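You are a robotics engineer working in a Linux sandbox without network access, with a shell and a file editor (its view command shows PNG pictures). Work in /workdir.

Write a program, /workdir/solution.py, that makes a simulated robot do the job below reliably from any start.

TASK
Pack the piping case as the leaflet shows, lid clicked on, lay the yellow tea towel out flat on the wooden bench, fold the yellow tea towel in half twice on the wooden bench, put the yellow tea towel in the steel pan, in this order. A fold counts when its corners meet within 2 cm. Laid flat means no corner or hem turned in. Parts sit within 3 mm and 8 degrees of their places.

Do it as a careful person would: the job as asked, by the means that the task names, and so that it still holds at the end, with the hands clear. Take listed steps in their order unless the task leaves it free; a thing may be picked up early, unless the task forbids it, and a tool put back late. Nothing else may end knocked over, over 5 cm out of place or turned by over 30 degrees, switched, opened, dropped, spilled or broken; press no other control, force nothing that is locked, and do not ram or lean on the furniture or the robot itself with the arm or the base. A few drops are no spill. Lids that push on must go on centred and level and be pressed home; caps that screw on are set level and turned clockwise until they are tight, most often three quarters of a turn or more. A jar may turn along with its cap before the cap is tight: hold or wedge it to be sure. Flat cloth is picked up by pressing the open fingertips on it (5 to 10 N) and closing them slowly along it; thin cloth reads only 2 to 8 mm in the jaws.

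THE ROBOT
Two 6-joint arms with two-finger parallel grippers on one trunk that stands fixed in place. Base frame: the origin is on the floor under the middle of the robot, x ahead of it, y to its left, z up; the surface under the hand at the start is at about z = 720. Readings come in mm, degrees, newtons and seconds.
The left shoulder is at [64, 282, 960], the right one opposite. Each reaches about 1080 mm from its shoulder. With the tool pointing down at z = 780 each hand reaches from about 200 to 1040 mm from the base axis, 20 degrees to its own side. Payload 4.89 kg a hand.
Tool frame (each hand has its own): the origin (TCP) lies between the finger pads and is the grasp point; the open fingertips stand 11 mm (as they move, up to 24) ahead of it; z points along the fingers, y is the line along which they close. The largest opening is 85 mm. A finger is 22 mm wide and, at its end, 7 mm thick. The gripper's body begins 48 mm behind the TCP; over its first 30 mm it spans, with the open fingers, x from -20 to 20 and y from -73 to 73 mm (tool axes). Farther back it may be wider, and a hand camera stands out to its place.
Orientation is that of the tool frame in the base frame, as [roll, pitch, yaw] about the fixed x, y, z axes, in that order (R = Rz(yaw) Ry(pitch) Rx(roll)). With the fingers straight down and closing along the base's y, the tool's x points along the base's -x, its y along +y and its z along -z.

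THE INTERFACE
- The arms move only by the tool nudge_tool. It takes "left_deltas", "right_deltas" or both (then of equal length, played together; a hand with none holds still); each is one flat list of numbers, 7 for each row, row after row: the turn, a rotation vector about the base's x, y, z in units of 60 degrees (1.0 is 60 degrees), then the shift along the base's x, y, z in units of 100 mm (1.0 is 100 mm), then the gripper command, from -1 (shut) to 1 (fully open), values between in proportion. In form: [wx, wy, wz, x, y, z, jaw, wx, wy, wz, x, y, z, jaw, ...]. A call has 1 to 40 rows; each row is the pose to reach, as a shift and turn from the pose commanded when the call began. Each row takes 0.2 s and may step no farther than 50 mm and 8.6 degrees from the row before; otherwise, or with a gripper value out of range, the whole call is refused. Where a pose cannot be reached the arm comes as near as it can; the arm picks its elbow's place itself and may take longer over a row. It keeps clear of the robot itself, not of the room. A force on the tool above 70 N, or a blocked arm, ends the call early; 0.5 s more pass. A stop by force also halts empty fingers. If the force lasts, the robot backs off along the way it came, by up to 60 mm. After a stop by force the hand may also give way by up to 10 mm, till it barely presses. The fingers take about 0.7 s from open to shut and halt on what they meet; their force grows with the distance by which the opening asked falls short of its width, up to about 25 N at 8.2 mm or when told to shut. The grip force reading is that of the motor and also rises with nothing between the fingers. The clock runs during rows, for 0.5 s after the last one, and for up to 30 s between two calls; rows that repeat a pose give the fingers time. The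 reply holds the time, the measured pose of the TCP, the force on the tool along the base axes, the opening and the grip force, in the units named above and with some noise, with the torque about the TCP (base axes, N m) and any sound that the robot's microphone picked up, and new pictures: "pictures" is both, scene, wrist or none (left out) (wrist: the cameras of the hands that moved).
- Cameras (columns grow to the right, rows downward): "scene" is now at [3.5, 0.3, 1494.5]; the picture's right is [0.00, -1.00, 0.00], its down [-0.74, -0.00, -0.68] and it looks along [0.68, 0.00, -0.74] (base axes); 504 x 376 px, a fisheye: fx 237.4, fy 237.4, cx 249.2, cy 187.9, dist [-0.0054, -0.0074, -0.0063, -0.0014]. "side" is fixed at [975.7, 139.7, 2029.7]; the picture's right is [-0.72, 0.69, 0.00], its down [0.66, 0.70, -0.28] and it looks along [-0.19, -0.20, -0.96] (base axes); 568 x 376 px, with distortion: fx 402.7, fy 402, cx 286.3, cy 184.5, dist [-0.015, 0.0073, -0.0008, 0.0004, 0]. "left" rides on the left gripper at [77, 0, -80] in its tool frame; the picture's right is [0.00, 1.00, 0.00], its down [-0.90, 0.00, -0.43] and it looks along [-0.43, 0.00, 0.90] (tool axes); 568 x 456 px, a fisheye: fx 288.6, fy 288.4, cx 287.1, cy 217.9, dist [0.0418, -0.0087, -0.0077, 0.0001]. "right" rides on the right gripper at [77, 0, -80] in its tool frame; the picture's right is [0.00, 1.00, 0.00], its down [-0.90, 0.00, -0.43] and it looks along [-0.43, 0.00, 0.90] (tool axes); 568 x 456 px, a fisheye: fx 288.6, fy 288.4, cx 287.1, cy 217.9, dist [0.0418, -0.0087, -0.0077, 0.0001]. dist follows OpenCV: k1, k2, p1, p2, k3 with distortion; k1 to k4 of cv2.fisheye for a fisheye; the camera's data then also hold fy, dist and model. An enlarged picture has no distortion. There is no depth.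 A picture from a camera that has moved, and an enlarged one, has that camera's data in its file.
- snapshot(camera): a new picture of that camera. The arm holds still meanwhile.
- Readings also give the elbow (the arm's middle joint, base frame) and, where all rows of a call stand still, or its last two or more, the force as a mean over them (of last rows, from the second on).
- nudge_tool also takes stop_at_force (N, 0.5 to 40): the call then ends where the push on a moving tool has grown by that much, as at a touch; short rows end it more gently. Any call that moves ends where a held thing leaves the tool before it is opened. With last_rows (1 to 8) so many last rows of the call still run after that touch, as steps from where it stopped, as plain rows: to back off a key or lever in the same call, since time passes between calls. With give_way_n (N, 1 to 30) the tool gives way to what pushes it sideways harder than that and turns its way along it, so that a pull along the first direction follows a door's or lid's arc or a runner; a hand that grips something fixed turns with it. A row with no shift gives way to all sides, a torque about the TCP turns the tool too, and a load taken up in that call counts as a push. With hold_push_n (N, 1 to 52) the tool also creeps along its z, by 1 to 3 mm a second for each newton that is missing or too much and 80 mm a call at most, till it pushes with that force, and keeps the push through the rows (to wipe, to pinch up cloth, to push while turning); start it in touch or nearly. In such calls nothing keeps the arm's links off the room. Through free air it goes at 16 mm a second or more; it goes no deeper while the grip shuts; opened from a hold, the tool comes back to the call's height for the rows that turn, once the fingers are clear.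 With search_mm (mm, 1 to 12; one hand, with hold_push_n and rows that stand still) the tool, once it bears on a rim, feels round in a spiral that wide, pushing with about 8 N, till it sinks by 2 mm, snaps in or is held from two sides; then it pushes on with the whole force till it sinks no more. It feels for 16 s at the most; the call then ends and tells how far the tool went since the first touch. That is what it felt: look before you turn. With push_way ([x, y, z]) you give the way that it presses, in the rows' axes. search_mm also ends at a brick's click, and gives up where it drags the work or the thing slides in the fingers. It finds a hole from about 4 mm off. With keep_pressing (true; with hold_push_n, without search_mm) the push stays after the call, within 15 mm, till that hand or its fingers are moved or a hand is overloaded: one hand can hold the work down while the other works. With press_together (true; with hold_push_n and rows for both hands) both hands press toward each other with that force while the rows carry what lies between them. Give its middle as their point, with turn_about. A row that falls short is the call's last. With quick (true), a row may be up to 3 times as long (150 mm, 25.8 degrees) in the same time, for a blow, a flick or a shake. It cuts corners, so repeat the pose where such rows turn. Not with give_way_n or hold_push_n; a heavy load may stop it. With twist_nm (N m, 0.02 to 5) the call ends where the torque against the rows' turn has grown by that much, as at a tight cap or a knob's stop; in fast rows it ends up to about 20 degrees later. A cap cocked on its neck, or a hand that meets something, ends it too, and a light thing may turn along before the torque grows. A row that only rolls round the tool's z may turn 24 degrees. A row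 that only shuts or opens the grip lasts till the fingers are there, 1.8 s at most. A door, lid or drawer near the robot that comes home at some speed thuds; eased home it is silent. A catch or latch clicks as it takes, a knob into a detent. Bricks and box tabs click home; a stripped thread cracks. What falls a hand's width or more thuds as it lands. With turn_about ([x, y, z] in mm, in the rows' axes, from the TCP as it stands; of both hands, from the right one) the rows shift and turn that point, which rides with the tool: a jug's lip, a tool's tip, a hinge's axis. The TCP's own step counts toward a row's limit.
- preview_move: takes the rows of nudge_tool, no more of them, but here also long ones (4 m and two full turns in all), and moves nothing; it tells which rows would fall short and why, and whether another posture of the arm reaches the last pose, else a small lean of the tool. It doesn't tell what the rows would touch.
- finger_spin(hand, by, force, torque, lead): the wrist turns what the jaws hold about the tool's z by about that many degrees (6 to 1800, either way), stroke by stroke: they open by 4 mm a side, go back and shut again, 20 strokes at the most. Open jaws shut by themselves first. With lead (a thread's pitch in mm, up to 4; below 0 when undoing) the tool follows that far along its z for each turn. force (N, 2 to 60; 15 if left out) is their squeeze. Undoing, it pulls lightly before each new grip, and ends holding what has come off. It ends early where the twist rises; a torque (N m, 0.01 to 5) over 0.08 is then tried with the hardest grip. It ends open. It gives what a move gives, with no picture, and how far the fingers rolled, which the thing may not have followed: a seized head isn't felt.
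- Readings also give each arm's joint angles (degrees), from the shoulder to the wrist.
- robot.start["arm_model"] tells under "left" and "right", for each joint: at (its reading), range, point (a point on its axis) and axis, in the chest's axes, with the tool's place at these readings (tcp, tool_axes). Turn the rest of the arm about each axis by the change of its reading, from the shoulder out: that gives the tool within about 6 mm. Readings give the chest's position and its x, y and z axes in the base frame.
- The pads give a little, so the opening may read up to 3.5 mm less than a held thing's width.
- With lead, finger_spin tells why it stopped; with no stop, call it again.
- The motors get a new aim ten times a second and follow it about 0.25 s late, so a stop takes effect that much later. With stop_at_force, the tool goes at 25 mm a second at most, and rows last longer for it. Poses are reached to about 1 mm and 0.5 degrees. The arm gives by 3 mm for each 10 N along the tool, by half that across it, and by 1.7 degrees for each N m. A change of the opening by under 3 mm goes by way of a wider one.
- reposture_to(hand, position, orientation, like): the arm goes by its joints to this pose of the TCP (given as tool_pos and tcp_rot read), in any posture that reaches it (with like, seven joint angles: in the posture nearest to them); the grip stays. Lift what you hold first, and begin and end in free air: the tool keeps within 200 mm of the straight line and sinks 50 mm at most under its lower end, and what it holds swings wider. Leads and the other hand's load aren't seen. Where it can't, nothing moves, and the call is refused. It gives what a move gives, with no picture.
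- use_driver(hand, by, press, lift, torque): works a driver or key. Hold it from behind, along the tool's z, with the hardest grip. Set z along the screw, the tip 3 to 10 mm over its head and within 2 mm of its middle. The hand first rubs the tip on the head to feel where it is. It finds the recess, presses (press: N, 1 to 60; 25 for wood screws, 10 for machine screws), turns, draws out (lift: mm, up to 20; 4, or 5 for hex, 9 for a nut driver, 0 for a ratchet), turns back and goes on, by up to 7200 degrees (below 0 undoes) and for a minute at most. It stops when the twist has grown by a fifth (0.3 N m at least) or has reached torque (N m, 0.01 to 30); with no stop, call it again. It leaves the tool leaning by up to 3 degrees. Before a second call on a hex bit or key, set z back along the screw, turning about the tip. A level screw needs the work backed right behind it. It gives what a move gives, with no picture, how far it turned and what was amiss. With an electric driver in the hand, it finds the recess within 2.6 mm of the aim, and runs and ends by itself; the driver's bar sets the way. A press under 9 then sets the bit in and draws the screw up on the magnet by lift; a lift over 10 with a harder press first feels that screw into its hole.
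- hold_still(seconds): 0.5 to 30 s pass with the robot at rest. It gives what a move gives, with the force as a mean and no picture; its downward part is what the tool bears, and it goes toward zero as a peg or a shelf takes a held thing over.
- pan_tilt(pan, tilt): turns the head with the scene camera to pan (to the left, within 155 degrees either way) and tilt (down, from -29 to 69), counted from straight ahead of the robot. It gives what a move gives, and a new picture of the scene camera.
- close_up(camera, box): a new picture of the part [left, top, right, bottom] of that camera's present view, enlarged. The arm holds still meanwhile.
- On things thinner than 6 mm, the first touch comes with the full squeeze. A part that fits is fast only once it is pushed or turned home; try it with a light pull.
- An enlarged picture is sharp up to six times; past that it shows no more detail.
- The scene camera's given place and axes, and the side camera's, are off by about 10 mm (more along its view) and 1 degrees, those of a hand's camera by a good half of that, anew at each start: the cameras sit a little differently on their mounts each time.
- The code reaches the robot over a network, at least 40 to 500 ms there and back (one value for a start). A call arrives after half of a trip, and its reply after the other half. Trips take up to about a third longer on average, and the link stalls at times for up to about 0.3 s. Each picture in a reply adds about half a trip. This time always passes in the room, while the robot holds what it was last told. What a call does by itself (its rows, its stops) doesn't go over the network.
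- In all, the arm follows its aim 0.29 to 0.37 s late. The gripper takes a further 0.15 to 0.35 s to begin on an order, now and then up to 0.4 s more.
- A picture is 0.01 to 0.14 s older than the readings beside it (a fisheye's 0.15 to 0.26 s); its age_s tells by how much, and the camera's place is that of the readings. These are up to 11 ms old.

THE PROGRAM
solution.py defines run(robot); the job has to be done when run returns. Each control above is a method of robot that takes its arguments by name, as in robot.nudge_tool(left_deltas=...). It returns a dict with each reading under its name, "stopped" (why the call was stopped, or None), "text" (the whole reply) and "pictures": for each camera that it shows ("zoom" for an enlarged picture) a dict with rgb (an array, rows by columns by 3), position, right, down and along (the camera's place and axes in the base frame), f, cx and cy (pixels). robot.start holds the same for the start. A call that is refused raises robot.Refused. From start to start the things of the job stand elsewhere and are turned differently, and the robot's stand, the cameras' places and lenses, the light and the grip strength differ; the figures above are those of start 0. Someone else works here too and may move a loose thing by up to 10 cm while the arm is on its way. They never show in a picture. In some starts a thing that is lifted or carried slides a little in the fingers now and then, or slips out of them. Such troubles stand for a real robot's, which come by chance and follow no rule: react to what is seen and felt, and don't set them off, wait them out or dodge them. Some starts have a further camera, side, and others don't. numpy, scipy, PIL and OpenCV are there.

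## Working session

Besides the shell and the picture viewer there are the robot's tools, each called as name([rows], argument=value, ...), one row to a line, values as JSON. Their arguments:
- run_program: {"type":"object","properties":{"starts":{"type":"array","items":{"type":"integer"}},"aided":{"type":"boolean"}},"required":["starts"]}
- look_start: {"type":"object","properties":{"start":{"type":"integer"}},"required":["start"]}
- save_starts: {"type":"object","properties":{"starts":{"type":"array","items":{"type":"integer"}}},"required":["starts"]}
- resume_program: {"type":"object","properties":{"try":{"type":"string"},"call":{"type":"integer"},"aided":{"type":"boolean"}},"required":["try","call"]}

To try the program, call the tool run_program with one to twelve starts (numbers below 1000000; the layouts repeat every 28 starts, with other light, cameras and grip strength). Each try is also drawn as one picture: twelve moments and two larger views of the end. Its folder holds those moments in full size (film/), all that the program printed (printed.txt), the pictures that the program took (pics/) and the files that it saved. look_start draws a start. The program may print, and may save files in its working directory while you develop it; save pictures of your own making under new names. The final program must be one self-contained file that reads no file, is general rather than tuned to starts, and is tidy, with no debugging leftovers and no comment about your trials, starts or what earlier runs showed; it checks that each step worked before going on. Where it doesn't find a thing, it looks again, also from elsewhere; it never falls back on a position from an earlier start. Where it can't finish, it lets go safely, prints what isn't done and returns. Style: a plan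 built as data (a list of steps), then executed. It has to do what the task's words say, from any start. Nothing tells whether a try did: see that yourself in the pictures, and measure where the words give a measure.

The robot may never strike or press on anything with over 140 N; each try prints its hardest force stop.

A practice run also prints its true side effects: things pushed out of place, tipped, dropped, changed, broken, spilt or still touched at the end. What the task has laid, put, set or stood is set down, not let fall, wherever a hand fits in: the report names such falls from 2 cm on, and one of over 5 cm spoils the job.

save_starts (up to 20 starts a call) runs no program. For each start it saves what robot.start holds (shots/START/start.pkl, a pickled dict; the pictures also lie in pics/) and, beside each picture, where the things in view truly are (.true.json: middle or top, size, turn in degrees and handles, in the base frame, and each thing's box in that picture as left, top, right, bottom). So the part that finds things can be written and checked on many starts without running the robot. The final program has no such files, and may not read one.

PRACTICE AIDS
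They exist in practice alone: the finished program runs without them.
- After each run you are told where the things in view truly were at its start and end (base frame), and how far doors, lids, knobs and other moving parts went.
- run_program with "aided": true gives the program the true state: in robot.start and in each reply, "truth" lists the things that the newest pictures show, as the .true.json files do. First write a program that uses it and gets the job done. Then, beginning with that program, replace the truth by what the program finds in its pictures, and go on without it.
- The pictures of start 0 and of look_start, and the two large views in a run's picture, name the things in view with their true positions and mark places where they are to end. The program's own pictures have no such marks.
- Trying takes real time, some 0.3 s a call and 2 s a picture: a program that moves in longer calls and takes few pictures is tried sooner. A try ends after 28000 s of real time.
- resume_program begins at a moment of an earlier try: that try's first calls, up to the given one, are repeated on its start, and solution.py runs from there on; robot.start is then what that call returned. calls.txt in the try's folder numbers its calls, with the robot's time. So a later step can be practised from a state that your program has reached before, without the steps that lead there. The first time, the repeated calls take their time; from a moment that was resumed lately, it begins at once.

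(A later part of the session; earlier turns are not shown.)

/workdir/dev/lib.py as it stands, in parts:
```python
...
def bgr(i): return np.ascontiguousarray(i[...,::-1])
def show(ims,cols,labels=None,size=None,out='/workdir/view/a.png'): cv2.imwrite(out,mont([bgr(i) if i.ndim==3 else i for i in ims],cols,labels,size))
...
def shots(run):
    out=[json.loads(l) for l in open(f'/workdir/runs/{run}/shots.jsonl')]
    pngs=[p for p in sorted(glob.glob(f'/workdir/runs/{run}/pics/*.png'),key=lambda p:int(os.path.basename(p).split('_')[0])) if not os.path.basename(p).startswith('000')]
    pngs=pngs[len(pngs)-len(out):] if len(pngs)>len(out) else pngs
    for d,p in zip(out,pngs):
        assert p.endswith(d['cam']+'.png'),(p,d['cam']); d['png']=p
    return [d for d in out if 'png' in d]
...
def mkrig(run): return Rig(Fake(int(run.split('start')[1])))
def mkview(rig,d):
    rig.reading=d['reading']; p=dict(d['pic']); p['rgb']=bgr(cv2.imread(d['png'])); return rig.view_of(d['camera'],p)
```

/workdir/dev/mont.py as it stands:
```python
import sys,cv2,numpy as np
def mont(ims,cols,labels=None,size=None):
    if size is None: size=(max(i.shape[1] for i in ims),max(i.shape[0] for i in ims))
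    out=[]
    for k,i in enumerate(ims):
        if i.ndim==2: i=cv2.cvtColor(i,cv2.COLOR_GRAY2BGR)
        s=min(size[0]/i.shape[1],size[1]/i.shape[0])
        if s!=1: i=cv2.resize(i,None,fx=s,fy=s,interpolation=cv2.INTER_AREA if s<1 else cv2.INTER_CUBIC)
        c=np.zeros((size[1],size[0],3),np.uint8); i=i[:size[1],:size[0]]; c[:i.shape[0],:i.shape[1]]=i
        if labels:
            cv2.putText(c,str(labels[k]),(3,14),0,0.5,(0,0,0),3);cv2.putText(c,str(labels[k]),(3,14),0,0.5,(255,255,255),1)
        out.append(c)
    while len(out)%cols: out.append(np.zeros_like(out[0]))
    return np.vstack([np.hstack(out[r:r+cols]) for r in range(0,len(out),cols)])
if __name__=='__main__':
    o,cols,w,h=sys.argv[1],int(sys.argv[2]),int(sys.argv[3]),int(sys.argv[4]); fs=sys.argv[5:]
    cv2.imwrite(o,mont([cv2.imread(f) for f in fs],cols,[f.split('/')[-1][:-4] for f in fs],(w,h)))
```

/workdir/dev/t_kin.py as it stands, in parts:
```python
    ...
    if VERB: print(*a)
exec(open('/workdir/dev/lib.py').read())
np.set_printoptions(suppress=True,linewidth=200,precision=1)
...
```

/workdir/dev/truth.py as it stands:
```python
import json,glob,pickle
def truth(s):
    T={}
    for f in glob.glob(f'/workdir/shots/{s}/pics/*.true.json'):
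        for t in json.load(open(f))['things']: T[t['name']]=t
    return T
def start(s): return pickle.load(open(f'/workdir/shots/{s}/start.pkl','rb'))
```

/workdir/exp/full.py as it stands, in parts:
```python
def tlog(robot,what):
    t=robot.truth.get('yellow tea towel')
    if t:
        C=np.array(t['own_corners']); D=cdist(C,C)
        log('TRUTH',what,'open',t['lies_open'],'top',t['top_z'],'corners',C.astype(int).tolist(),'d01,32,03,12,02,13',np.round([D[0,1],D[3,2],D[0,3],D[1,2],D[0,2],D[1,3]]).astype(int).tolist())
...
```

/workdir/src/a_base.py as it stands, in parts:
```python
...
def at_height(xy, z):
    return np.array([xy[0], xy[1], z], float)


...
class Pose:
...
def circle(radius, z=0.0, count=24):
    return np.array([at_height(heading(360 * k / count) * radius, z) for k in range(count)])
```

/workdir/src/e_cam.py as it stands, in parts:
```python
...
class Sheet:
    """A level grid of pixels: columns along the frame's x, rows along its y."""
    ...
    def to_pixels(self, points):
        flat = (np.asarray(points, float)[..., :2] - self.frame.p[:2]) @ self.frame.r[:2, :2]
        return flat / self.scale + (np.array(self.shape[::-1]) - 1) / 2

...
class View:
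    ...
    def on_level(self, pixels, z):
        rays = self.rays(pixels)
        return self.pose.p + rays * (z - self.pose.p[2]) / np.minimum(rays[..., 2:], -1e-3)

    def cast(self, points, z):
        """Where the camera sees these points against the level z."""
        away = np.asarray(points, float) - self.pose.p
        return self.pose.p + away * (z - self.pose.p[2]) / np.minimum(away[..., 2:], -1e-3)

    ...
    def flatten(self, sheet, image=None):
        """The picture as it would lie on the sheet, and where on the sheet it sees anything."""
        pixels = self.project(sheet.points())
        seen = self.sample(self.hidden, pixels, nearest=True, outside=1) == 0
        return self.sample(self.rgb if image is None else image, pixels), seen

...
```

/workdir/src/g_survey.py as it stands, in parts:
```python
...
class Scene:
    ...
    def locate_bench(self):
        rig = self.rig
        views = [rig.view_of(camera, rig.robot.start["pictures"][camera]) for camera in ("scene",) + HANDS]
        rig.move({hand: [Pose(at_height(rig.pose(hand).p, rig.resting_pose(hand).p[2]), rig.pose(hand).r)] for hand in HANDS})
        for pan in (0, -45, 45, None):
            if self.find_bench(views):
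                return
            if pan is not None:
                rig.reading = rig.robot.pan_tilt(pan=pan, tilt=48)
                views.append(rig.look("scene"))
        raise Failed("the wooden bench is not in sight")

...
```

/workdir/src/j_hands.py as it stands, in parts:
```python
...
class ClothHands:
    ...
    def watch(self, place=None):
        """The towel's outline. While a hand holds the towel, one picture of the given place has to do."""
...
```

View /workdir/runs/023_start31/film.png

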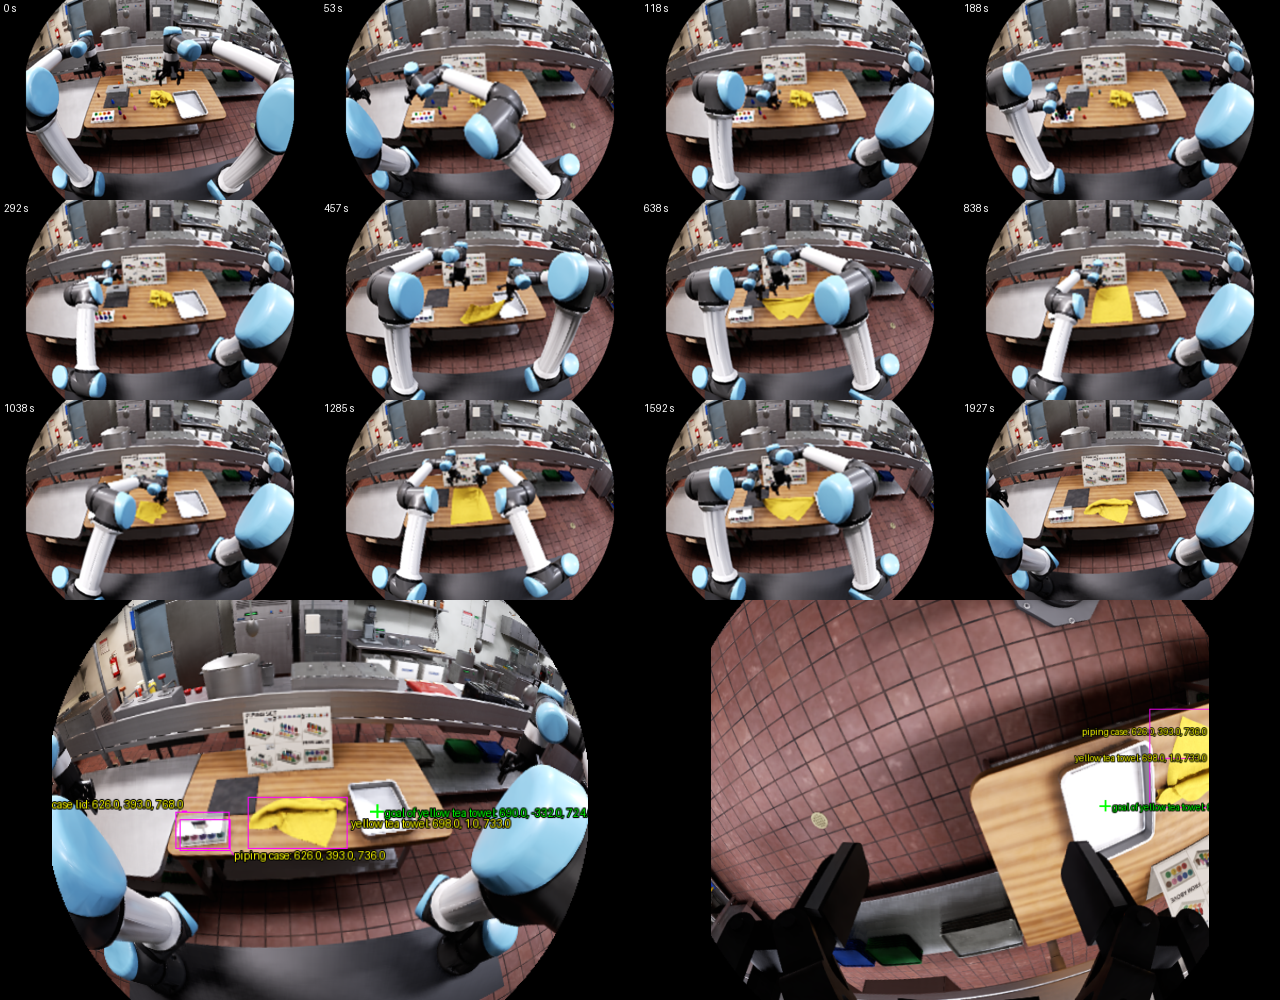

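```bash
cd /workdir && awk '/===== fold the towel in half$/{f=1} f' runs/023_start31/log.txt | grep -v "^#" | cut -c1-250 | sed 's/np.float64//g' | head -24; cat > dev/watch.py <<'E'
"""python dev/watch.py RUN first last [tag] : top-down views of the watch pictures with true corners"""
import sys
def log(*a): pass
exec(open('/workdir/dev/lib.py').read())
run=sys.argv[1]; a,b=int(sys.argv[2]),int(sys.argv[3]); tag=sys.argv[4] if len(sys.argv)>4 else 'watch'
rig=mkrig(run); ims=[]; labs=[]; last=-9
for d in shots(run):
    if a<=d['n']<=b and (d['tag']==tag or tag=='all'):
        if tag=='watch' and d['n']-last<=3: continue
        last=d['n']; v=mkview(rig,d); t=d['truth'].get('yellow tea towel'); B=d['truth'].get('wooden bench')
        c=np.mean(t['own_corners'],0) if t else v.on_level(v.centre,722)
        sh=Sheet(Pose(at_height(c,722),np.array([[0,-1,0],[-1,0,0],[0,0,-1.]])),(640,560),2.0)
        im,seen=v.flatten(sh); im=im.copy()
        for k,q in enumerate(t['own_corners'] if t else []):
            p=tuple(int(x) for x in sh.to_pixels(v.cast(np.array(q),722))); cv2.circle(im,p,2,(255,0,0),-1); cv2.putText(im,str(k),(p[0]+3,p[1]-3),0,0.45,(0,0,255),1)
        ims.append(im); labs.append(f"{d['n']} {t['lies_open'] if t else ''}")
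show(ims[:20],4,labs[:20])
E
python dev/watch.py 023_start31 150 470
```

```text
===== fold the towel in half
  plan 466 334 [29, 30, 37, 32]
SCHEME 29 {'right': ([746, -152, 721], -90), 'left': ([744, 106, 721], -270)} [238.  32.] -180  6.0 {'l': [0, 0, 0, 0, 0, 0, 0, 0, 0, 0], 'r': [0, 0, 0, 0, 0, 0, 0, 0, 0, 0]}
  shift [-2.  2.  0.] 3.2 169
TRUTH watch open 0.49 top 742.0 corners [[749, -153, 721], [732, -168, 721], [752, 148, 722], [757, 153, 726]] d01,32,03,12,02,13 [23, 8, 306, 317, 301, 322]
FOLD? [197. 214. 303. 321.] [ 3.  14.9 -1.   3. ]
===== fold the towel in half again
  plan 92 90 [88, 259, 257, 88]
SCHEME 88 {'right': ([737, -15, 721], -3), 'left': ([576, -6, 721], 177)} [45. 24.] 0 edge 11.0 {'l': [10, 12, 12, 12, 12, 0, 0, 0, 0, 0, 0, 0, 0], 'r': [10, 12, 12, 12, 12, 0, 0, 0, 0, 0, 0, 0, 0]}
  shift [2. 0. 0.] 5.3 203
TRUTH watch open 0.31 top 753.0 corners [[606, -126, 721], [533, -13, 722], [538, -10, 721], [569, -77, 721]] d01,32,03,12,02,13 [135, 74, 61, 6, 134, 73]
FOLD? [154. 216. 239. 263.] [87.5  6.3 -1.6  9. ]
===== put the towel in the pan
  plan 4 2 []
FAILED Unreachable('the hands have no way to take the towel')
===== lay the towel out flat
TRUTH watch open 0.31 top 753.0 corners [[606, -126, 721], [533, -13, 722], [538, -10, 721], [569, -77, 721]] d01,32,03,12,02,13 [135, 74, 61, 6, 134, 73]
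FLAT? [156. 216. 237. 265.] [87.   6.9 -1.7 11.2] 87.0 0.319 -26 1.0
HEMS [([743, -122], -41, (0.6)), ([747, 90], 42, (1.2)), ([606, 122], 115, (1.4)), ([536, -11], -165, (0.9)), ([575, -74], -159, (3.8)), ([608, -121], -130, (2.2))] 0
CORNERS [([743, -122], -41, (0.6)), ([536, -11], -165, (0.9)), ([747, 90], 42, (1.2)), ([606, 122], 115, (1.4)), ([608, -121], -130, (2.2)), ([575, -74], -159, (3.8))]
  plan 40 40 [63, 59, 63, 63]
SCHEME 59 {'left': ([715, -97, 721], -41)} [118. -48.] 90  130.0 {'l': [0, 0, 0, 0, 0, 12, 12, 24, 24, 12, 0, 0, 0, 0]}
  shift [4. 0. 0.] 2.0 37
TRUTH watch open 0.3 top 862.0 corners [[648, 281, 774], [579, -17, 728], [716, -63, 739], [634, 213, 721]] d01,32,03,12,02,13 [309, 288, 87, 145, 352, 237]
```

View /workdir/view/a.png

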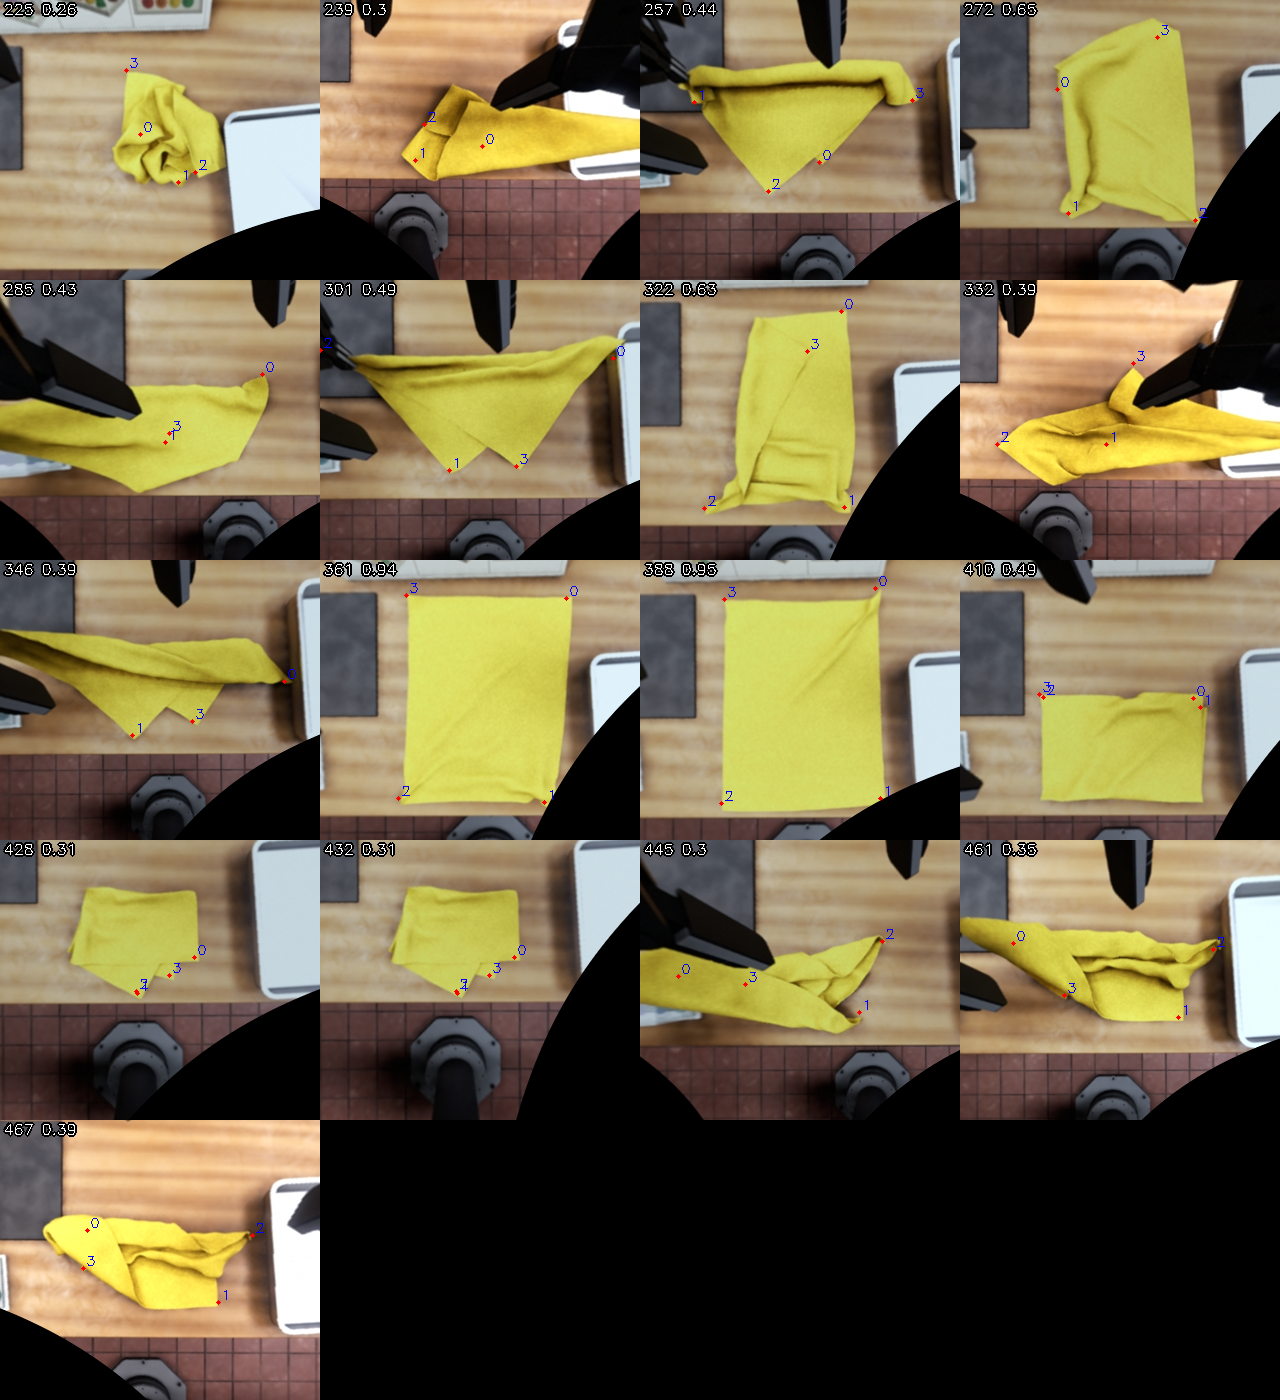

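```bash
cd /workdir && sed -n '/^#362 /,/^#428 /p' runs/023_start31/log.txt | grep "^#" | sed 's/nudge  //; s/ r[0-9]* / /' | cut -c1-175
```

```text
#362 t811 r7 [707.7, -61.4, 1067.2] F[0.1, 0.0, 0.0] w85.0 g0.0 
#363 t0 snaps right  taken:
#364 t818 r18 [390.3, -589.4, 1129.7] F[-0.4, -0.6, 0.9] w85.0 g0.1 
#365 t824 l24 [932.3, 98.1, 828.7] F[0.4, -0.5, -0.6] w50.6 g0.2 
#366 t0 snaps left  taken:
#367 t826 l5 [929.0, 105.6, 759.8] F[0.1, -0.6, 0.0] w50.6 g0.0 
#368 t828 l7 [929.5, 104.9, 743.2] F[0.2, -1.2, 0.3] w50.6 g0.2 stopped in row 7 (left hand): the force on the tool changed 
#369 t831 l9 [929.5, 104.6, 746.3] F[-0.8, 1.05, 8.05] w8.4 g1.8 
#370 t836 l1 [929.2, 104.7, 746.2] F[-0.9, 0.0, 6.8] w2.3 g14.6 
#371 t838 l1 [929.3, 104.6, 746.2] F[-0.5, -0.2, 7.5] w2.5 g0.5 
#372 t840 l1 [929.4, 104.6, 746.1] F[-1.46, 0.41, 7.06] w2.0 g26.5 
#373 t841 l3 [928.7, 84.1, 765.4] F[-0.2, 0.5, 0.7] w2.0 g26.7 
#374 t846 r22 [919.1, -164.2, 825.5] F[-0.9, -0.7, -0.4] w50.4 g0.1 
#375 t0 snaps right  taken:
#376 t848 r5 [929.5, -149.8, 760.0] F[-0.7, 0.7, -1.2] w50.4 g0.1 
#377 t850 r7 [930.7, -148.9, 742.6] F[0.6, -0.3, 1.6] w50.4 g0.4 stopped in row 7 (right hand): the force on the tool changed
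#378 t853 r9 [930.3, -149.1, 745.7] F[-0.27, -0.5, 8.06] w11.8 g14.8 
#379 t855 r1 [930.4, -149.0, 745.7] F[0.5, -0.3, 7.7] w9.9 g27.2 
#380 t860 l21 [483.5, 98.0, 1144.9] F[-0.17, -0.09, 0.06] w2.0 g26.9 r21 [483.2, -129.5, 1140.4] F[-0.54, -0.52, 0.18] w9.5 g26.2 
#381 t862 l13 [484.4, 113.0, 1145.0] F[0.1, -0.7, 0.7] w2.0 g27.1 r13 [483.0, -141.7, 1141.1] F[-0.1, 0.9, -0.3] w10.1 g26.6 stopped in row 7 (right hand): the force on the to
#382 t864 l2 [485.4, 111.7, 1144.9] F[0.3, 0.1, -0.5] w2.0 g27.1 r2 [483.0, -140.6, 1145.1] F[0.2, 0.6, -0.2] w9.5 g25.9 
#383 t869 l25 [919.7, 108.9, 748.6] F[-0.3, 0.6, 0.4] w2.0 g26.9 r25 [920.9, -143.1, 750.2] F[-0.2, 0.1, -0.9] w9.5 g25.8 
#384 t872 l4 [919.7, 108.9, 748.6] F[0.08, -0.11, 0.17] w40.1 g0.0 r4 [920.9, -143.1, 750.2] F[0.13, 0.06, -0.02] w41.2 g0.1 
#385 t874 l6 [902.2, 117.1, 841.1] F[-0.8, 0.3, 0.0] w40.1 g0.2 r6 [917.8, -144.5, 839.7] F[0.6, -0.5, 0.5] w41.2 g0.1 
#386 t879 l22 [391.0, 589.5, 1128.3] F[0.0, -0.7, 0.7] w40.1 g0.0 
#387 t883 r13 [740.5, -12.4, 1068.5] F[-1.2, -0.3, -0.2] w85.4 g0.1 
#388 t0 snaps right  taken:
#389 t884 r3 [699.9, -63.7, 1067.9] F[-0.1, -0.2, -0.4] w85.4 g0.0 
#390 t0 snaps right  taken:
#391 t893 r19 [745.4, -151.9, 823.7] F[-0.1, 0.3, 0.1] w50.0 g0.0 
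#392 t0 snaps right  taken:
#393 t895 r5 [744.3, -153.5, 760.3] F[-0.3, 0.4, 0.6] w50.0 g0.0 
#394 t897 r7 [747.8, -151.8, 742.6] F[-0.5, 0.5, 0.9] w50.3 g0.3 stopped in row 7 (right hand): the force on the tool changed
#395 t901 r9 [746.7, -151.7, 745.9] F[-0.41, -0.24, 7.63] w10.0 g4.2 
#396 t907 r1 [745.4, -151.5, 745.5] F[-1.7, -1.1, 7.8] w3.1 g7.1 
#397 t908 r1 [745.7, -151.8, 745.6] F[0.1, 0.5, 4.2] w4.0 g0.0 
#398 t910 r1 [745.7, -151.6, 745.6] F[-0.77, 0.19, 4.54] w2.4 g27.3 
#399 t915 l20 [742.7, 107.2, 826.5] F[0.3, 0.3, 0.4] w49.9 g0.0 
#400 t916 l5 [747.4, 105.2, 759.9] F[0.2, 0.7, -0.8] w49.9 g0.0 
#401 t918 l7 [744.6, 106.9, 742.5] F[0.1, -0.4, 1.2] w49.9 g0.1 stopped in row 7 (left hand): the force on the tool changed 
#402 t922 l9 [745.3, 106.8, 745.7] F[-0.77, -0.29, 7.87] w8.2 g2.5 
#403 t924 l1 [745.6, 106.6, 745.6] F[-2.0, 1.9, 7.6] w2.2 g27.1 
#404 t928 l14 [778.0, 120.1, 965.2] F[-0.2, 0.1, 0.05] w2.2 g26.9 r14 [775.4, -137.2, 967.2] F[0.58, 0.08, -0.21] w2.4 g27.1 
#405 t932 l15 [563.8, 121.6, 747.6] F[1.0, -0.9, 1.7] w2.2 g27.1 r15 [565.4, -131.9, 748.8] F[0.6, -0.6, 0.4] w2.4 g26.8 
#406 t934 l4 [563.4, 121.1, 747.2] F[0.03, 0.02, 0.59] w40.4 g0.0 r4 [565.3, -131.9, 748.7] F[0.13, 0.25, 0.07] w40.2 g0.1 
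#407 t936 l6 [565.4, 121.9, 840.0] F[0.2, -0.4, 0.5] w40.4 g0.1 r6 [563.6, -134.0, 840.6] F[0.3, -1.2, -0.6] w40.2 g0.0 
#408 t940 l16 [389.6, 589.0, 1132.3] F[-0.7, 0.3, 0.2] w40.4 g0.0 
#409 t946 r23 [692.7, 40.9, 1063.8] F[-0.4, -0.6, -0.5] w84.8 g0.0 
#410 t0 snaps right  taken:
#411 t953 r19 [733.7, -13.8, 828.0] F[0.3, -0.3, -0.6] w49.4 g0.1 
#412 t0 snaps right  taken:
#413 t955 r5 [736.5, -16.2, 762.1] F[1.0, 0.6, 0.0] w49.4 g0.1 
#414 t957 r7 [735.7, -14.1, 745.1] F[0.8, -0.5, 1.7] w49.4 g0.4 stopped in row 7 (right hand): the force on the tool changed
#415 t962 r9 [736.0, -14.1, 747.9] F[0.02, 1.33, 7.83] w9.2 g3.2 
#416 t964 r1 [735.9, -14.4, 747.6] F[-0.9, -1.2, 6.0] w2.8 g26.6 
#417 t968 l21 [576.4, -6.1, 827.3] F[1.2, 0.3, -0.5] w50.5 g0.1 
#418 t970 l5 [579.2, -4.8, 761.3] F[0.2, -0.1, -0.4] w50.5 g0.1 
#419 t972 l7 [579.4, -7.3, 744.9] F[-0.1, -0.3, -0.2] w50.5 g0.1 stopped in row 7 (left hand): the force on the tool changed 
#420 t977 l9 [577.9, -6.8, 748.2] F[0.54, -0.03, 8.15] w9.7 g5.6 
#421 t978 l1 [577.8, -6.6, 748.0] F[-1.2, 0.0, 7.0] w4.0 g26.7 
#422 t985 l29 [481.3, 63.3, 921.7] F[-0.14, -0.26, -0.52] w3.7 g26.6 r29 [482.9, -87.5, 921.0] F[-0.4, 0.14, 0.0] w2.4 g27.3 
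#423 t991 l26 [715.6, 62.5, 758.3] F[-0.7, -1.6, 2.4] w3.6 g26.5 r26 [721.8, -90.6, 755.5] F[-0.1, 1.6, 1.5] w2.4 g26.9 
#424 t994 l4 [715.8, 62.8, 757.0] F[-0.14, -0.36, 0.51] w39.4 g0.0 r4 [721.9, -90.8, 755.4] F[-0.08, 0.08, 0.09] w40.3 g0.0 
#425 t996 l6 [715.5, 61.6, 840.4] F[-0.1, 0.1, -0.2] w39.4 g0.1 r6 [720.3, -92.9, 837.7] F[0.2, 0.8, -0.7] w40.3 g0.1 
#426 t1000 l20 [389.8, 589.9, 1127.9] F[0.1, 0.0, 0.7] w39.4 g0.0 
#427 t1004 r11 [691.4, 18.5, 1065.7] F[0.7, 0.3, -0.5] w84.8 g0.1 
#428 t0 snaps right  taken:
```

```bash
cd /workdir && awk '/===== lay the towel/{f=1} f' runs/023_start47/log.txt | grep -v "^#\|^  plan\|^CORNERS\|^HEMS" | sed 's/np.float64//g; s/corners \[\[.*d01,32,03,12,02,13//; s/{.[lr].: \[.*//' | cut -c1-150 | head -80; python dev/watch.py 023_start47 230 560
```

```text
===== lay the towel out flat
TRUTH watch open 0.26 top 782.0  [112, 252, 135, 74, 148, 241]
FLAT? [173. 187. 192. 219.] [41.1 33.  13.3 15. ] 41.1 0.277 98 1.0
SCHEME 18 {'right': ([801, -80, 721], 31)} [142.  96.] -90  130.0 
  shift [0. 6. 0.] 2.0 42
TRUTH watch open 0.44 top 861.0  [267, 357, 236, 144, 152, 481]
ENDS [([-26, -20], (0.4))]
SCHEME 13 {'left': ([587, -3, 721], 82)} [37. -8.] 0 edge 45.0 
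  shift [0. 0. 0.] 2.8 39
  span 471 expected 429
TRUTH watch open 0.4 top 841.0  [354, 305, 158, 249, 147, 484]
NEXT left [([107, -218], (0.9), 469), ([212, -160], (1.3), 415), ([10, 75], (0.5), 243), ([49, -67], (1.6), 339), ([89, -90], (2.4), 350)]
SCHEME 101 {'right': ([555, -21, 721], 178)} [430.  40.] -180  22.0 
  shift [-2.  0.  0.] 1.8 38
  span 243 expected 251
TRUTH watch open 0.85 top 748.0  [294, 402, 303, 268, 454, 438]
FLAT? [285. 295. 371. 398.] [-4.5  7.7 15.6 20.6] 20.6 0.897 40 1.0
SCHEME 0 {'right': ([872, -190, 721], -48), 'left': ([842, 46, 721], 59)} [ 46. -64.] 8 edge 7.0 
  shift [6. 6. 0.] 1.5 37
  shift [2. 0. 0.] 7.7 74
TROUBLE Displaced('the towel is not where it was')
TRUTH watch open 0.85 top 752.0  [302, 403, 250, 282, 451, 425]
FLAT? [261. 323. 379. 396.] [ 8.  14.5 18.8 27. ] 27.0 0.901 41 1.0
SCHEME 30 {'right': ([849, 30, 721], 59), 'left': ([563, 60, 721], 111)} [ 46. -64.] 8 edge 7.0 
  shift [ 0. 10.  0.] 1.7 34
  shift [10.  2.  0.] 3.6 36
  span 249 expected 251
TRUTH watch open 0.8 top 759.0  [330, 377, 269, 300, 491, 412]
FLAT? [282. 323. 339. 383.] [ 8.8 -4.5 16.3 32.7] 32.7 0.831 18 1.0
SCHEME 48 {'right': ([872, 8, 721], 52), 'left': ([634, 38, 721], 128)} [ 46. -64.] 8 edge 7.0 
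  shift [0. 6. 0.] 3.7 48
  shift [ 0. 10.  0.] 2.6 40
  span 218 expected 251
TRUTH watch open 0.81 top 761.0  [346, 403, 290, 281, 474, 467]
FLAT? [252. 303. 351. 387.] [14.4  5.2 -7.2  9.5] 19.9 0.809 7 1.0
SCHEME 104 {'right': ([604, -296, 721], -121), 'left': ([537, -73, 721], 146)} [430.  24.] -180  7.0 
  shift [8. 2. 0.] 5.2 35
  shift [  2. -10.   0.] 2.5 35
  span 211 expected 251
TRUTH watch open 0.77 top 751.0  [333, 385, 256, 302, 494, 410]
FLAT? [227. 269. 367. 389.] [-1.  28.6 12.9  6.6] 48.7 0.676 26 1.0
SCHEME 18 {'right': ([815, -188, 721], -92)} [142.  96.] -90  130.0 
  shift [2. 4. 0.] 1.9 38
TRUTH watch open 0.42 top 865.0  [274, 254, 221, 226, 107, 471]
ENDS [([-32, -32], (1.4))]
SCHEME 13 {'left': ([581, 2, 721], 92)} [37. -8.] 0 edge 45.0 
  shift [2. 0. 0.] 3.9 44
  span 467 expected 429
TROUBLE Missed('the towel is not in sight')
SCHEME 17 {} [133.  56.] 0  20.0 
TRUTH watch open 0.33 top 780.0  [147, 215, 268, 124, 106, 337]
FLAT? [139. 176. 303. 386.] [24.3  3.  20.9 74.8] 74.8 0.342 -2 1.0
SCHEME 18 {'right': ([519, -10, 721], 176)} [142.  96.] -90  130.0 
  shift [4. 2. 0.] 5.9 67
TRUTH watch open 0.3 top 875.0  [289, 278, 211, 136, 185, 379]
ENDS [([171, 88], (2.5)), ([144, 28], (3.3)), ([73, -100], (3.3))]
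SCHEME 13 {'left': ([528, -123, 721], 107)} [37. -8.] 0 edge 45.0 
  shift [14. -8.  0.] 3.6 49
  span 337 expected 429
SCHEME 50 {} [ 141. -120.] 90  130.0 
TRUTH watch open 0.35 top 873.0  [272, 229, 162, 204, 97, 393]
ENDS [([96, -31], (4.4)), ([119, -63], (3.4)), ([69, 83], (2.2))]
SCHEME 13 {'right': ([568, -112, 721], -148)} [37. -8.] 0 edge 45.0 
  shift [0. 0. 0.] 5.0 62
  span 376 expected 429
TRUTH watch open 0.37 top 788.0  [329, 342, 190, 196, 192, 396]
NEXT left [([206, -207], (1.0), 396), ([266, -164], (1.5), 357), ([202, -104], (2.2), 294), ([182, 119], (4.0), 86), ([151, 156], (2.3), 81), ([87, 13
SCHEME 165 {'right': ([628, 22, 721], 155)} [413.  24.] -180  22.0 
  shift [0. 6. 0.] 2.2 48
  span 135 expected 251
TRUTH watch open 0.52 top 773.0  [358, 300, 219, 163, 357, 397]
FLAT? [192. 203. 357. 379.] [10.8 18.1 44.6  2.4] 44.6 0.564 9 1.0
SCHEME 18 {'right': ([818, -141, 721], -59)} [142.  96.] -90  130.0 
  shift [2. 4. 0.] 1.7 37
TRUTH watch open 0.28 top 863.0  [240, 228, 211, 186, 82, 388]
ENDS [([166, 58], (2.9)), ([101, 1], (3.8)), ([36, -73], (4.2))]
SCHEME 13 {'left': ([557, -82, 721], 111)} [37. -8.] 0 edge 45.0 
  shift [10. -6.  0.] 4.2 57
TROUBLE Dropped('the towel has left the fingers')
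SCHEME 0 {} [ 134. -112.] 0  20.0 
```

View /workdir/view/a.png

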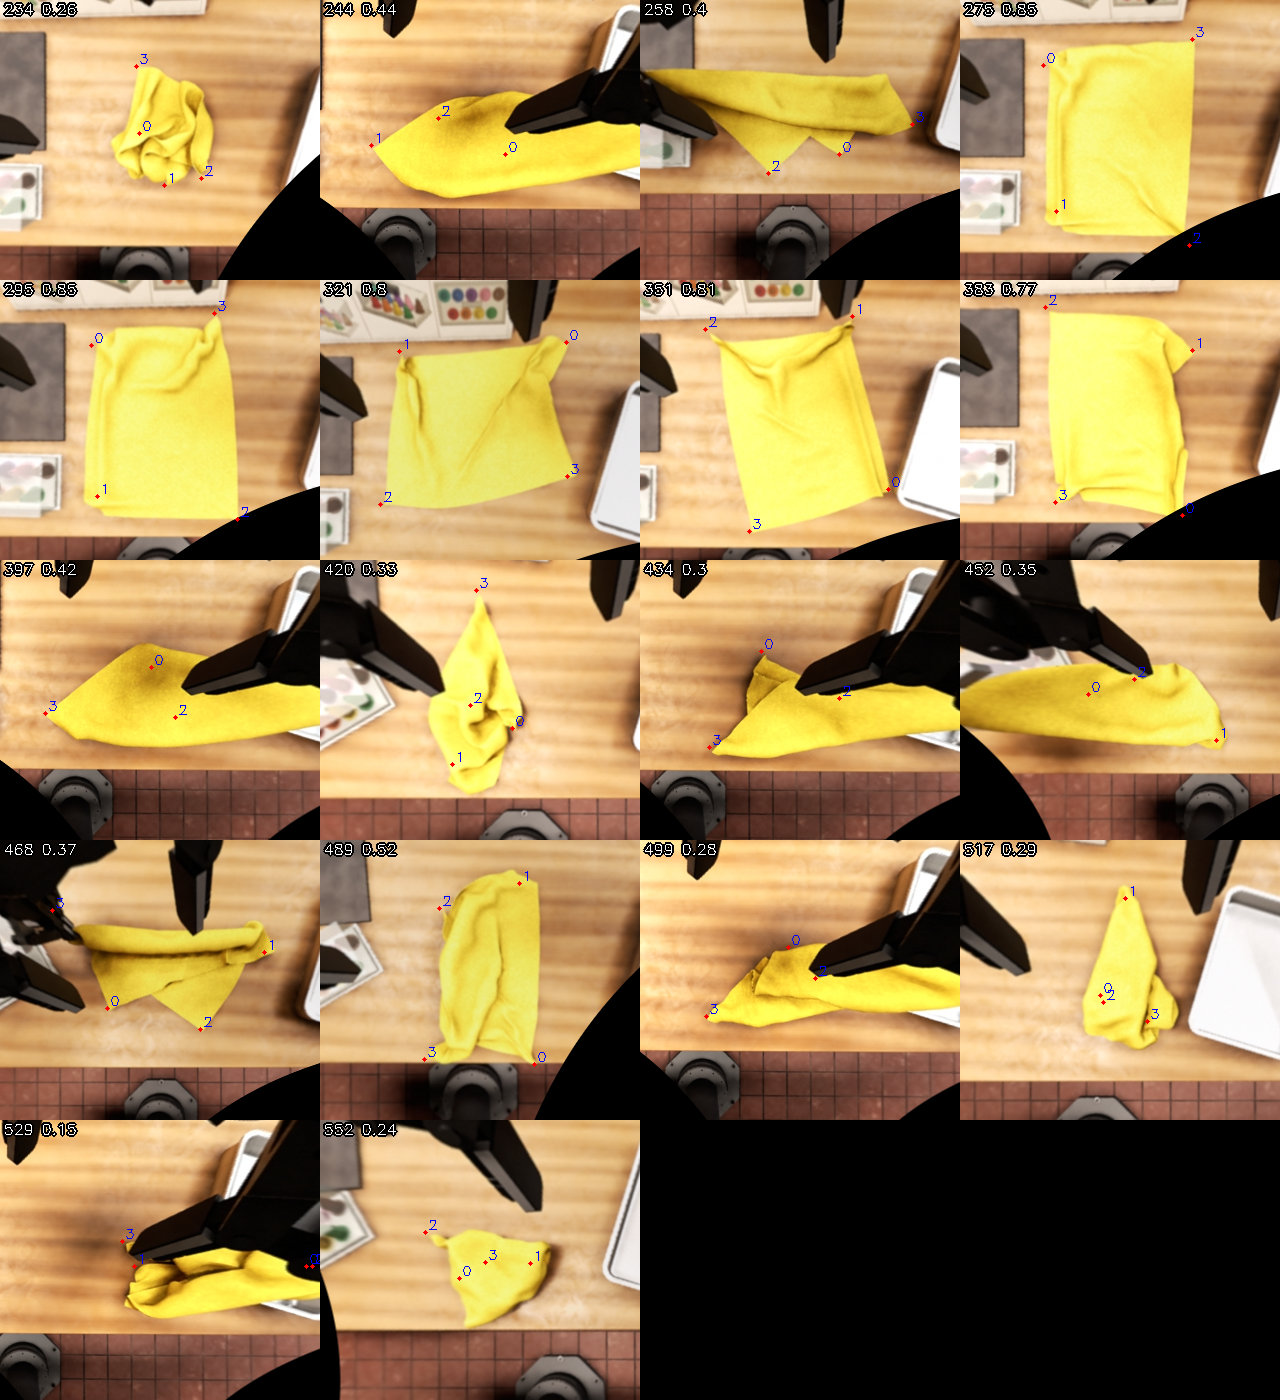

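```bash
cd /workdir && sed -n '/^#397 /,/^#420 /p' runs/023_start47/log.txt | grep "^#" | sed 's/nudge  //; s/ r[0-9]* / /' | cut -c1-200; python - <<'E'
import json
last=None
for l in open('runs/023_start47/shots.jsonl'):
    d=json.loads(l); t=d['truth'].get('piping case')
    if t and (last is None or abs(t['centre'][0]-last[0])+abs(t['centre'][1]-last[1])>3): print(d['n'],t['centre'],t['yaw']); last=t['centre']
E
grep -n "nudge" runs/023_start47/log.txt | awk '{print}' | grep -i "heard" | cut -c1-200 | tail -5
```

```text
#397 t0 snaps left  taken:
#398 t906 l21 [579.6, 1.9, 826.0] F[0.1, -0.5, -0.2] w50.5 g0.1 
#399 t0 snaps left  taken:
#400 t908 l5 [583.6, 2.6, 760.3] F[0.1, 0.2, 0.3] w50.5 g0.1 
#401 t910 l7 [582.7, 1.0, 742.8] F[0.2, 0.6, 2.2] w50.5 g0.4 stopped in row 7 (left hand): the force on the tool changed 
#402 t914 l9 [582.9, 1.6, 745.9] F[-0.76, -0.59, 7.95] w7.3 g2.2 
#403 t916 l1 [583.2, 1.7, 745.8] F[0.3, 0.2, 8.7] w2.4 g16.4 
#404 t918 l1 [582.6, 1.5, 745.9] F[0.1, -0.5, 4.8] w4.0 g1.8 
#405 t924 l1 [582.7, 1.5, 745.9] F[0.07, -0.04, 4.63] w4.0 g2.1 
#406 t925 l1 [581.7, 2.3, 746.0] F[-0.2, -0.7, 2.6] w3.7 g1.4 
#407 t926 l1 [581.7, 2.8, 746.0] F[0.17, -0.18, 2.45] w2.5 g20.6 
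#408 t931 l17 [406.4, 111.6, 1000.8] F[-0.11, 0.26, -0.12] w2.5 g20.4 r17 [397.6, -295.6, 1001.4] F[-0.52, 0.51, -0.33] w2.3 g20.6 
#409 t934 l13 [406.6, 140.6, 999.8] F[0.1, -2.3, 0.2] w2.5 g21.3 r13 [397.8, -326.6, 1000.6] F[-0.6, 1.3, 0.2] w2.3 g20.5 stopped in row 13 (left hand): the force on the tool changed
#410 t936 l2 [405.9, 140.1, 1001.7] F[0.3, -1.1, 0.8] w2.5 g20.9 r2 [397.8, -326.4, 1000.6] F[0.5, 2.2, 1.0] w2.3 g20.7 
#411 t940 l19 [719.7, 120.1, 790.5] F[-1.0, -0.8, 0.0] w2.5 g20.7 r19 [713.2, -325.7, 789.8] F[-0.5, 1.7, -0.4] w2.3 g21.3 
#412 t943 r4 [713.1, -325.9, 789.8] F[-0.06, 0.09, 0.18] w40.6 g0.1 
#413 t945 r4 [715.8, -327.4, 841.5] F[0.2, -0.6, 0.4] w40.6 g0.0 
#414 t951 l22 [600.8, -30.7, 1237.2] F[-0.37, 0.09, -0.2] w2.5 g21.3 
#415 t956 l19 [832.7, -37.2, 762.5] F[0.8, 0.3, -0.5] w2.5 g21.2 
#416 t958 l4 [832.7, -37.3, 762.6] F[0.0, -0.04, -0.09] w40.5 g0.1 
#417 t960 l6 [834.0, -38.7, 838.0] F[0.4, 0.2, -0.2] w40.5 g0.1 
#418 t966 l24 [387.6, 593.1, 1130.4] F[0.0, -0.2, -0.2] w40.5 g0.1 
#419 t971 r19 [645.6, -170.1, 1068.6] F[-0.3, 0.0, 0.8] w85.4 g0.0 
#420 t0 snaps right  taken:
4 [588.0, 245.0, 736.0] -90.0
102 [585.0, 244.0, 736.0] -91.0
420 [659.0, 256.0, 736.0] -60.0
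305:#229 t428 r692 nudge  l10 [587.3, 244.0, 809.5] F[-2.46, -1.14, 9.89] w15.9 g20.3 stopped in row 10 (left hand): it sank and bears again, or i the left tool went since the first touch:[-0.3, -2.3,
```

```bash
cd /workdir && grep "shift" runs/023_start28/log.txt | head -4; grep -n "seated\|short" runs/023_start{29,53}/log.txt | tail -22 | cut -c1-110; echo; grep -h "seated" runs/023_start*/log.txt | awk '{print $(NF-1)}' | sort -n | tr '\n' ' '; echo; grep -n "MISSED Blocked" -B4 runs/023_start41/log.txt | head -12 | cut -c1-420; grep -n "lid press\|lid touch" -B1 runs/023_start{45,28,31,47}/log.txt | cut -c1-330
```

```text
  shift [0. 0. 0.] 1.7 38
  shift [0. 2. 0.] 6.4 46
  shift [ 2. -2.  0.] 6.3 65
  shift [2. 0. 0.] 7.5 80
runs/023_start29/log.txt:52:  short 1.8
runs/023_start29/log.txt:56:  seated brown [-1.5 -1.5  5.4] 0.71 1.0
runs/023_start29/log.txt:77:  short 1.1
runs/023_start29/log.txt:81:  seated pink [1.6 1.2 5.8] 0.66 1.0
runs/023_start29/log.txt:102:  short 0.1
runs/023_start29/log.txt:106:  seated purple [ 1.7 -1.   5.1] 0.66 1.0
runs/023_start29/log.txt:127:  short 1.0
runs/023_start29/log.txt:131:  seated blue [-0.9  1.3  7.1] 0.66 1.0
runs/023_start29/log.txt:152:  short 2.1
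runs/023_start29/log.txt:156:  seated teal [-5.4 -6.   6.1] 0.74 1.0
runs/023_start53/log.txt:51:  short -0.2
runs/023_start53/log.txt:55:  seated brown [ 3.3 -1.6  5.1] 0.62 1.0
runs/023_start53/log.txt:76:  short -1.9
runs/023_start53/log.txt:80:  seated pink [-5.4 -6.3  6. ] 0.51 1.0

0.51 0.54 0.58 0.59 0.59 0.59 0.6 0.61 0.62 0.62 0.62 0.62 0.62 0.63 0.63 0.63 0.63 0.64 0.64 0.65 0.65 0.65 0.65 0.65 0.66 0.66 0.66 0.66 0.66 0.67 0.67 0.68 0.68 0.69 0.69 0.69 0.69 0.69 0.69 0.69 0.7 0.7 0.7 0.7 0.71 0.71 0.71 0.72 0.72 0.73 0.73 0.73 0.74 0.76 1.0 
130-#103 t190 r356 nudge  l26 [721.4, 358.8, 789.8] F[-0.4, 0.2, -1.2] w36.9 g0.1 
131-#104 t0 r359 snaps left  taken:
132-#105 t192 r360 nudge  l1 [720.0, 359.4, 781.2] F[1.0, 0.0, 0.2] w36.9 g0.1 
133-#106 t195 r364 nudge  l8 [720.7, 360.7, 766.1] F[-0.7, 0.1, 0.0] w36.9 g0.0 stopped in row 8 (left hand): the arm was blocked (forearm o the left forearm leant on something, up to 71 N: hardest press of base, trunk or arm so far:70 N stops so far:1
134:MISSED Blocked('stopped in row 8 (left hand): the arm was blocked (forearm on something outside); the commanded pose is now the measured one')
--
158-#129 t242 r442 nudge  l26 [719.7, 359.7, 789.6] F[1.1, -0.5, 0.2] w37.6 g0.2  hardest press of base, trunk or arm so far:70 N stops so far:1
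159-#130 t0 r444 snaps left  taken:
160-#131 t244 r446 nudge  l1 [720.6, 358.6, 780.1] F[0.5, -0.1, -0.3] w37.6 g0.0  hardest press of base, trunk or arm so far:70 N stops so far:1
161-#132 t247 r450 nudge  l8 [720.9, 359.5, 766.9] F[0.4, 0.0, -0.8] w37.6 g0.0 stopped in row 8 (left hand): the arm was blocked (forearm o the left forearm leant on something, up to 112 N: hardest press of base, trunk or arm so far:110 N stops so far:2
162:MISSED Blocked('stopped in row 8 (left hand): the arm was blocked (forearm on something outside); the commanded pose is now the measured one')
--
runs/023_start45/log.txt-392-#308 t652 r1052 nudge  l14 [487.5, 246.0, 815.3] F[0.6, 1.5, -1.5] w15.6 g32.2 stopped in row 8 (left hand): the force on the tool changed 
runs/023_start45/log.txt:393:  lid touch 9.5
--
runs/023_start45/log.txt-395-#310 t674 r1123 nudge  l15 [483.6, 246.2, 809.4] F[-11.32, -3.68, 45.63] w15.6 g31.8  heard:snap
runs/023_start45/log.txt:396:  lid press 3.6 snap
--
runs/023_start28/log.txt-301-#226 t430 r668 nudge  l14 [588.1, 249.5, 810.8] F[0.5, 0.8, 0.2] w15.7 g20.5 stopped in row 13 (left hand): the force on the tool changed
runs/023_start28/log.txt:302:  lid touch 3.0
runs/023_start28/log.txt-303-#227 t433 r676 nudge  l10 [588.4, 249.4, 809.1] F[-6.71, 1.45, 35.48] w15.7 g20.1  heard:snap
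runs/023_start28/log.txt:304:  lid press 1.3 snap
--
runs/023_start31/log.txt-293-#219 t397 r714 nudge  l14 [625.9, 394.1, 810.7] F[1.7, -0.3, -0.7] w15.9 g27.0 stopped in row 13 (left hand): the force on the tool changed
runs/023_start31/log.txt:294:  lid touch 2.9
runs/023_start31/log.txt-295-#220 t399 r719 nudge  l10 [626.2, 393.6, 809.0] F[-3.78, -4.33, 34.82] w15.9 g27.1  heard:snap
runs/023_start31/log.txt:296:  lid press 1.2 snap
--
runs/023_start47/log.txt-303-#228 t424 r678 nudge  l13 [587.3, 247.1, 816.5] F[-0.9, 1.4, -0.1] w15.9 g20.8 stopped in row 7 (left hand): the force on the tool changed 
runs/023_start47/log.txt:304:  lid touch 10.4
runs/023_start47/log.txt-305-#229 t428 r692 nudge  l10 [587.3, 244.0, 809.5] F[-2.46, -1.14, 9.89] w15.9 g20.3 stopped in row 10 (left hand): it sank and bears again, or i the left tool went since the first touch:[-0.3, -2.3, -6.1] heard:snap
runs/023_start47/log.txt:306:  lid press 3.4 snap
```

```bash
cd /workdir && cat > /tmp/v.py <<'E'
def log(*a): pass
exec(open('/workdir/dev/lib.py').read())
import re
ims=[];labs=[]
def before(run,pat,k=0):
    n=None;out=[]
    for l in open(f'/workdir/runs/{run}/log.txt'):
        if l.startswith('#'): n=int(l[1:].split()[0])
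        elif re.search(pat,l): out.append(n)
    return out[k]
def pic(run,n):
    d=[d for d in shots(run) if d['n']<=n][-1]; ims.append(bgr(cv2.imread(d['png']))); labs.append(f"{run[-2:]} #{d['n']}")
pic('023_start28',before('023_start28','TROUBLE')); pic('023_start28',before('023_start28','TROUBLE',1))
pic('023_start29',before('023_start29','not on its peg')); pic('023_start53',before('023_start53','not on its peg'))
pic('023_start41',before('023_start41','MISSED Blocked')); pic('023_start45',before('023_start45','not clicked'))
show(ims,3,labs,(500,400))
E
python /tmp/v.py
```

```text
(no output)
```

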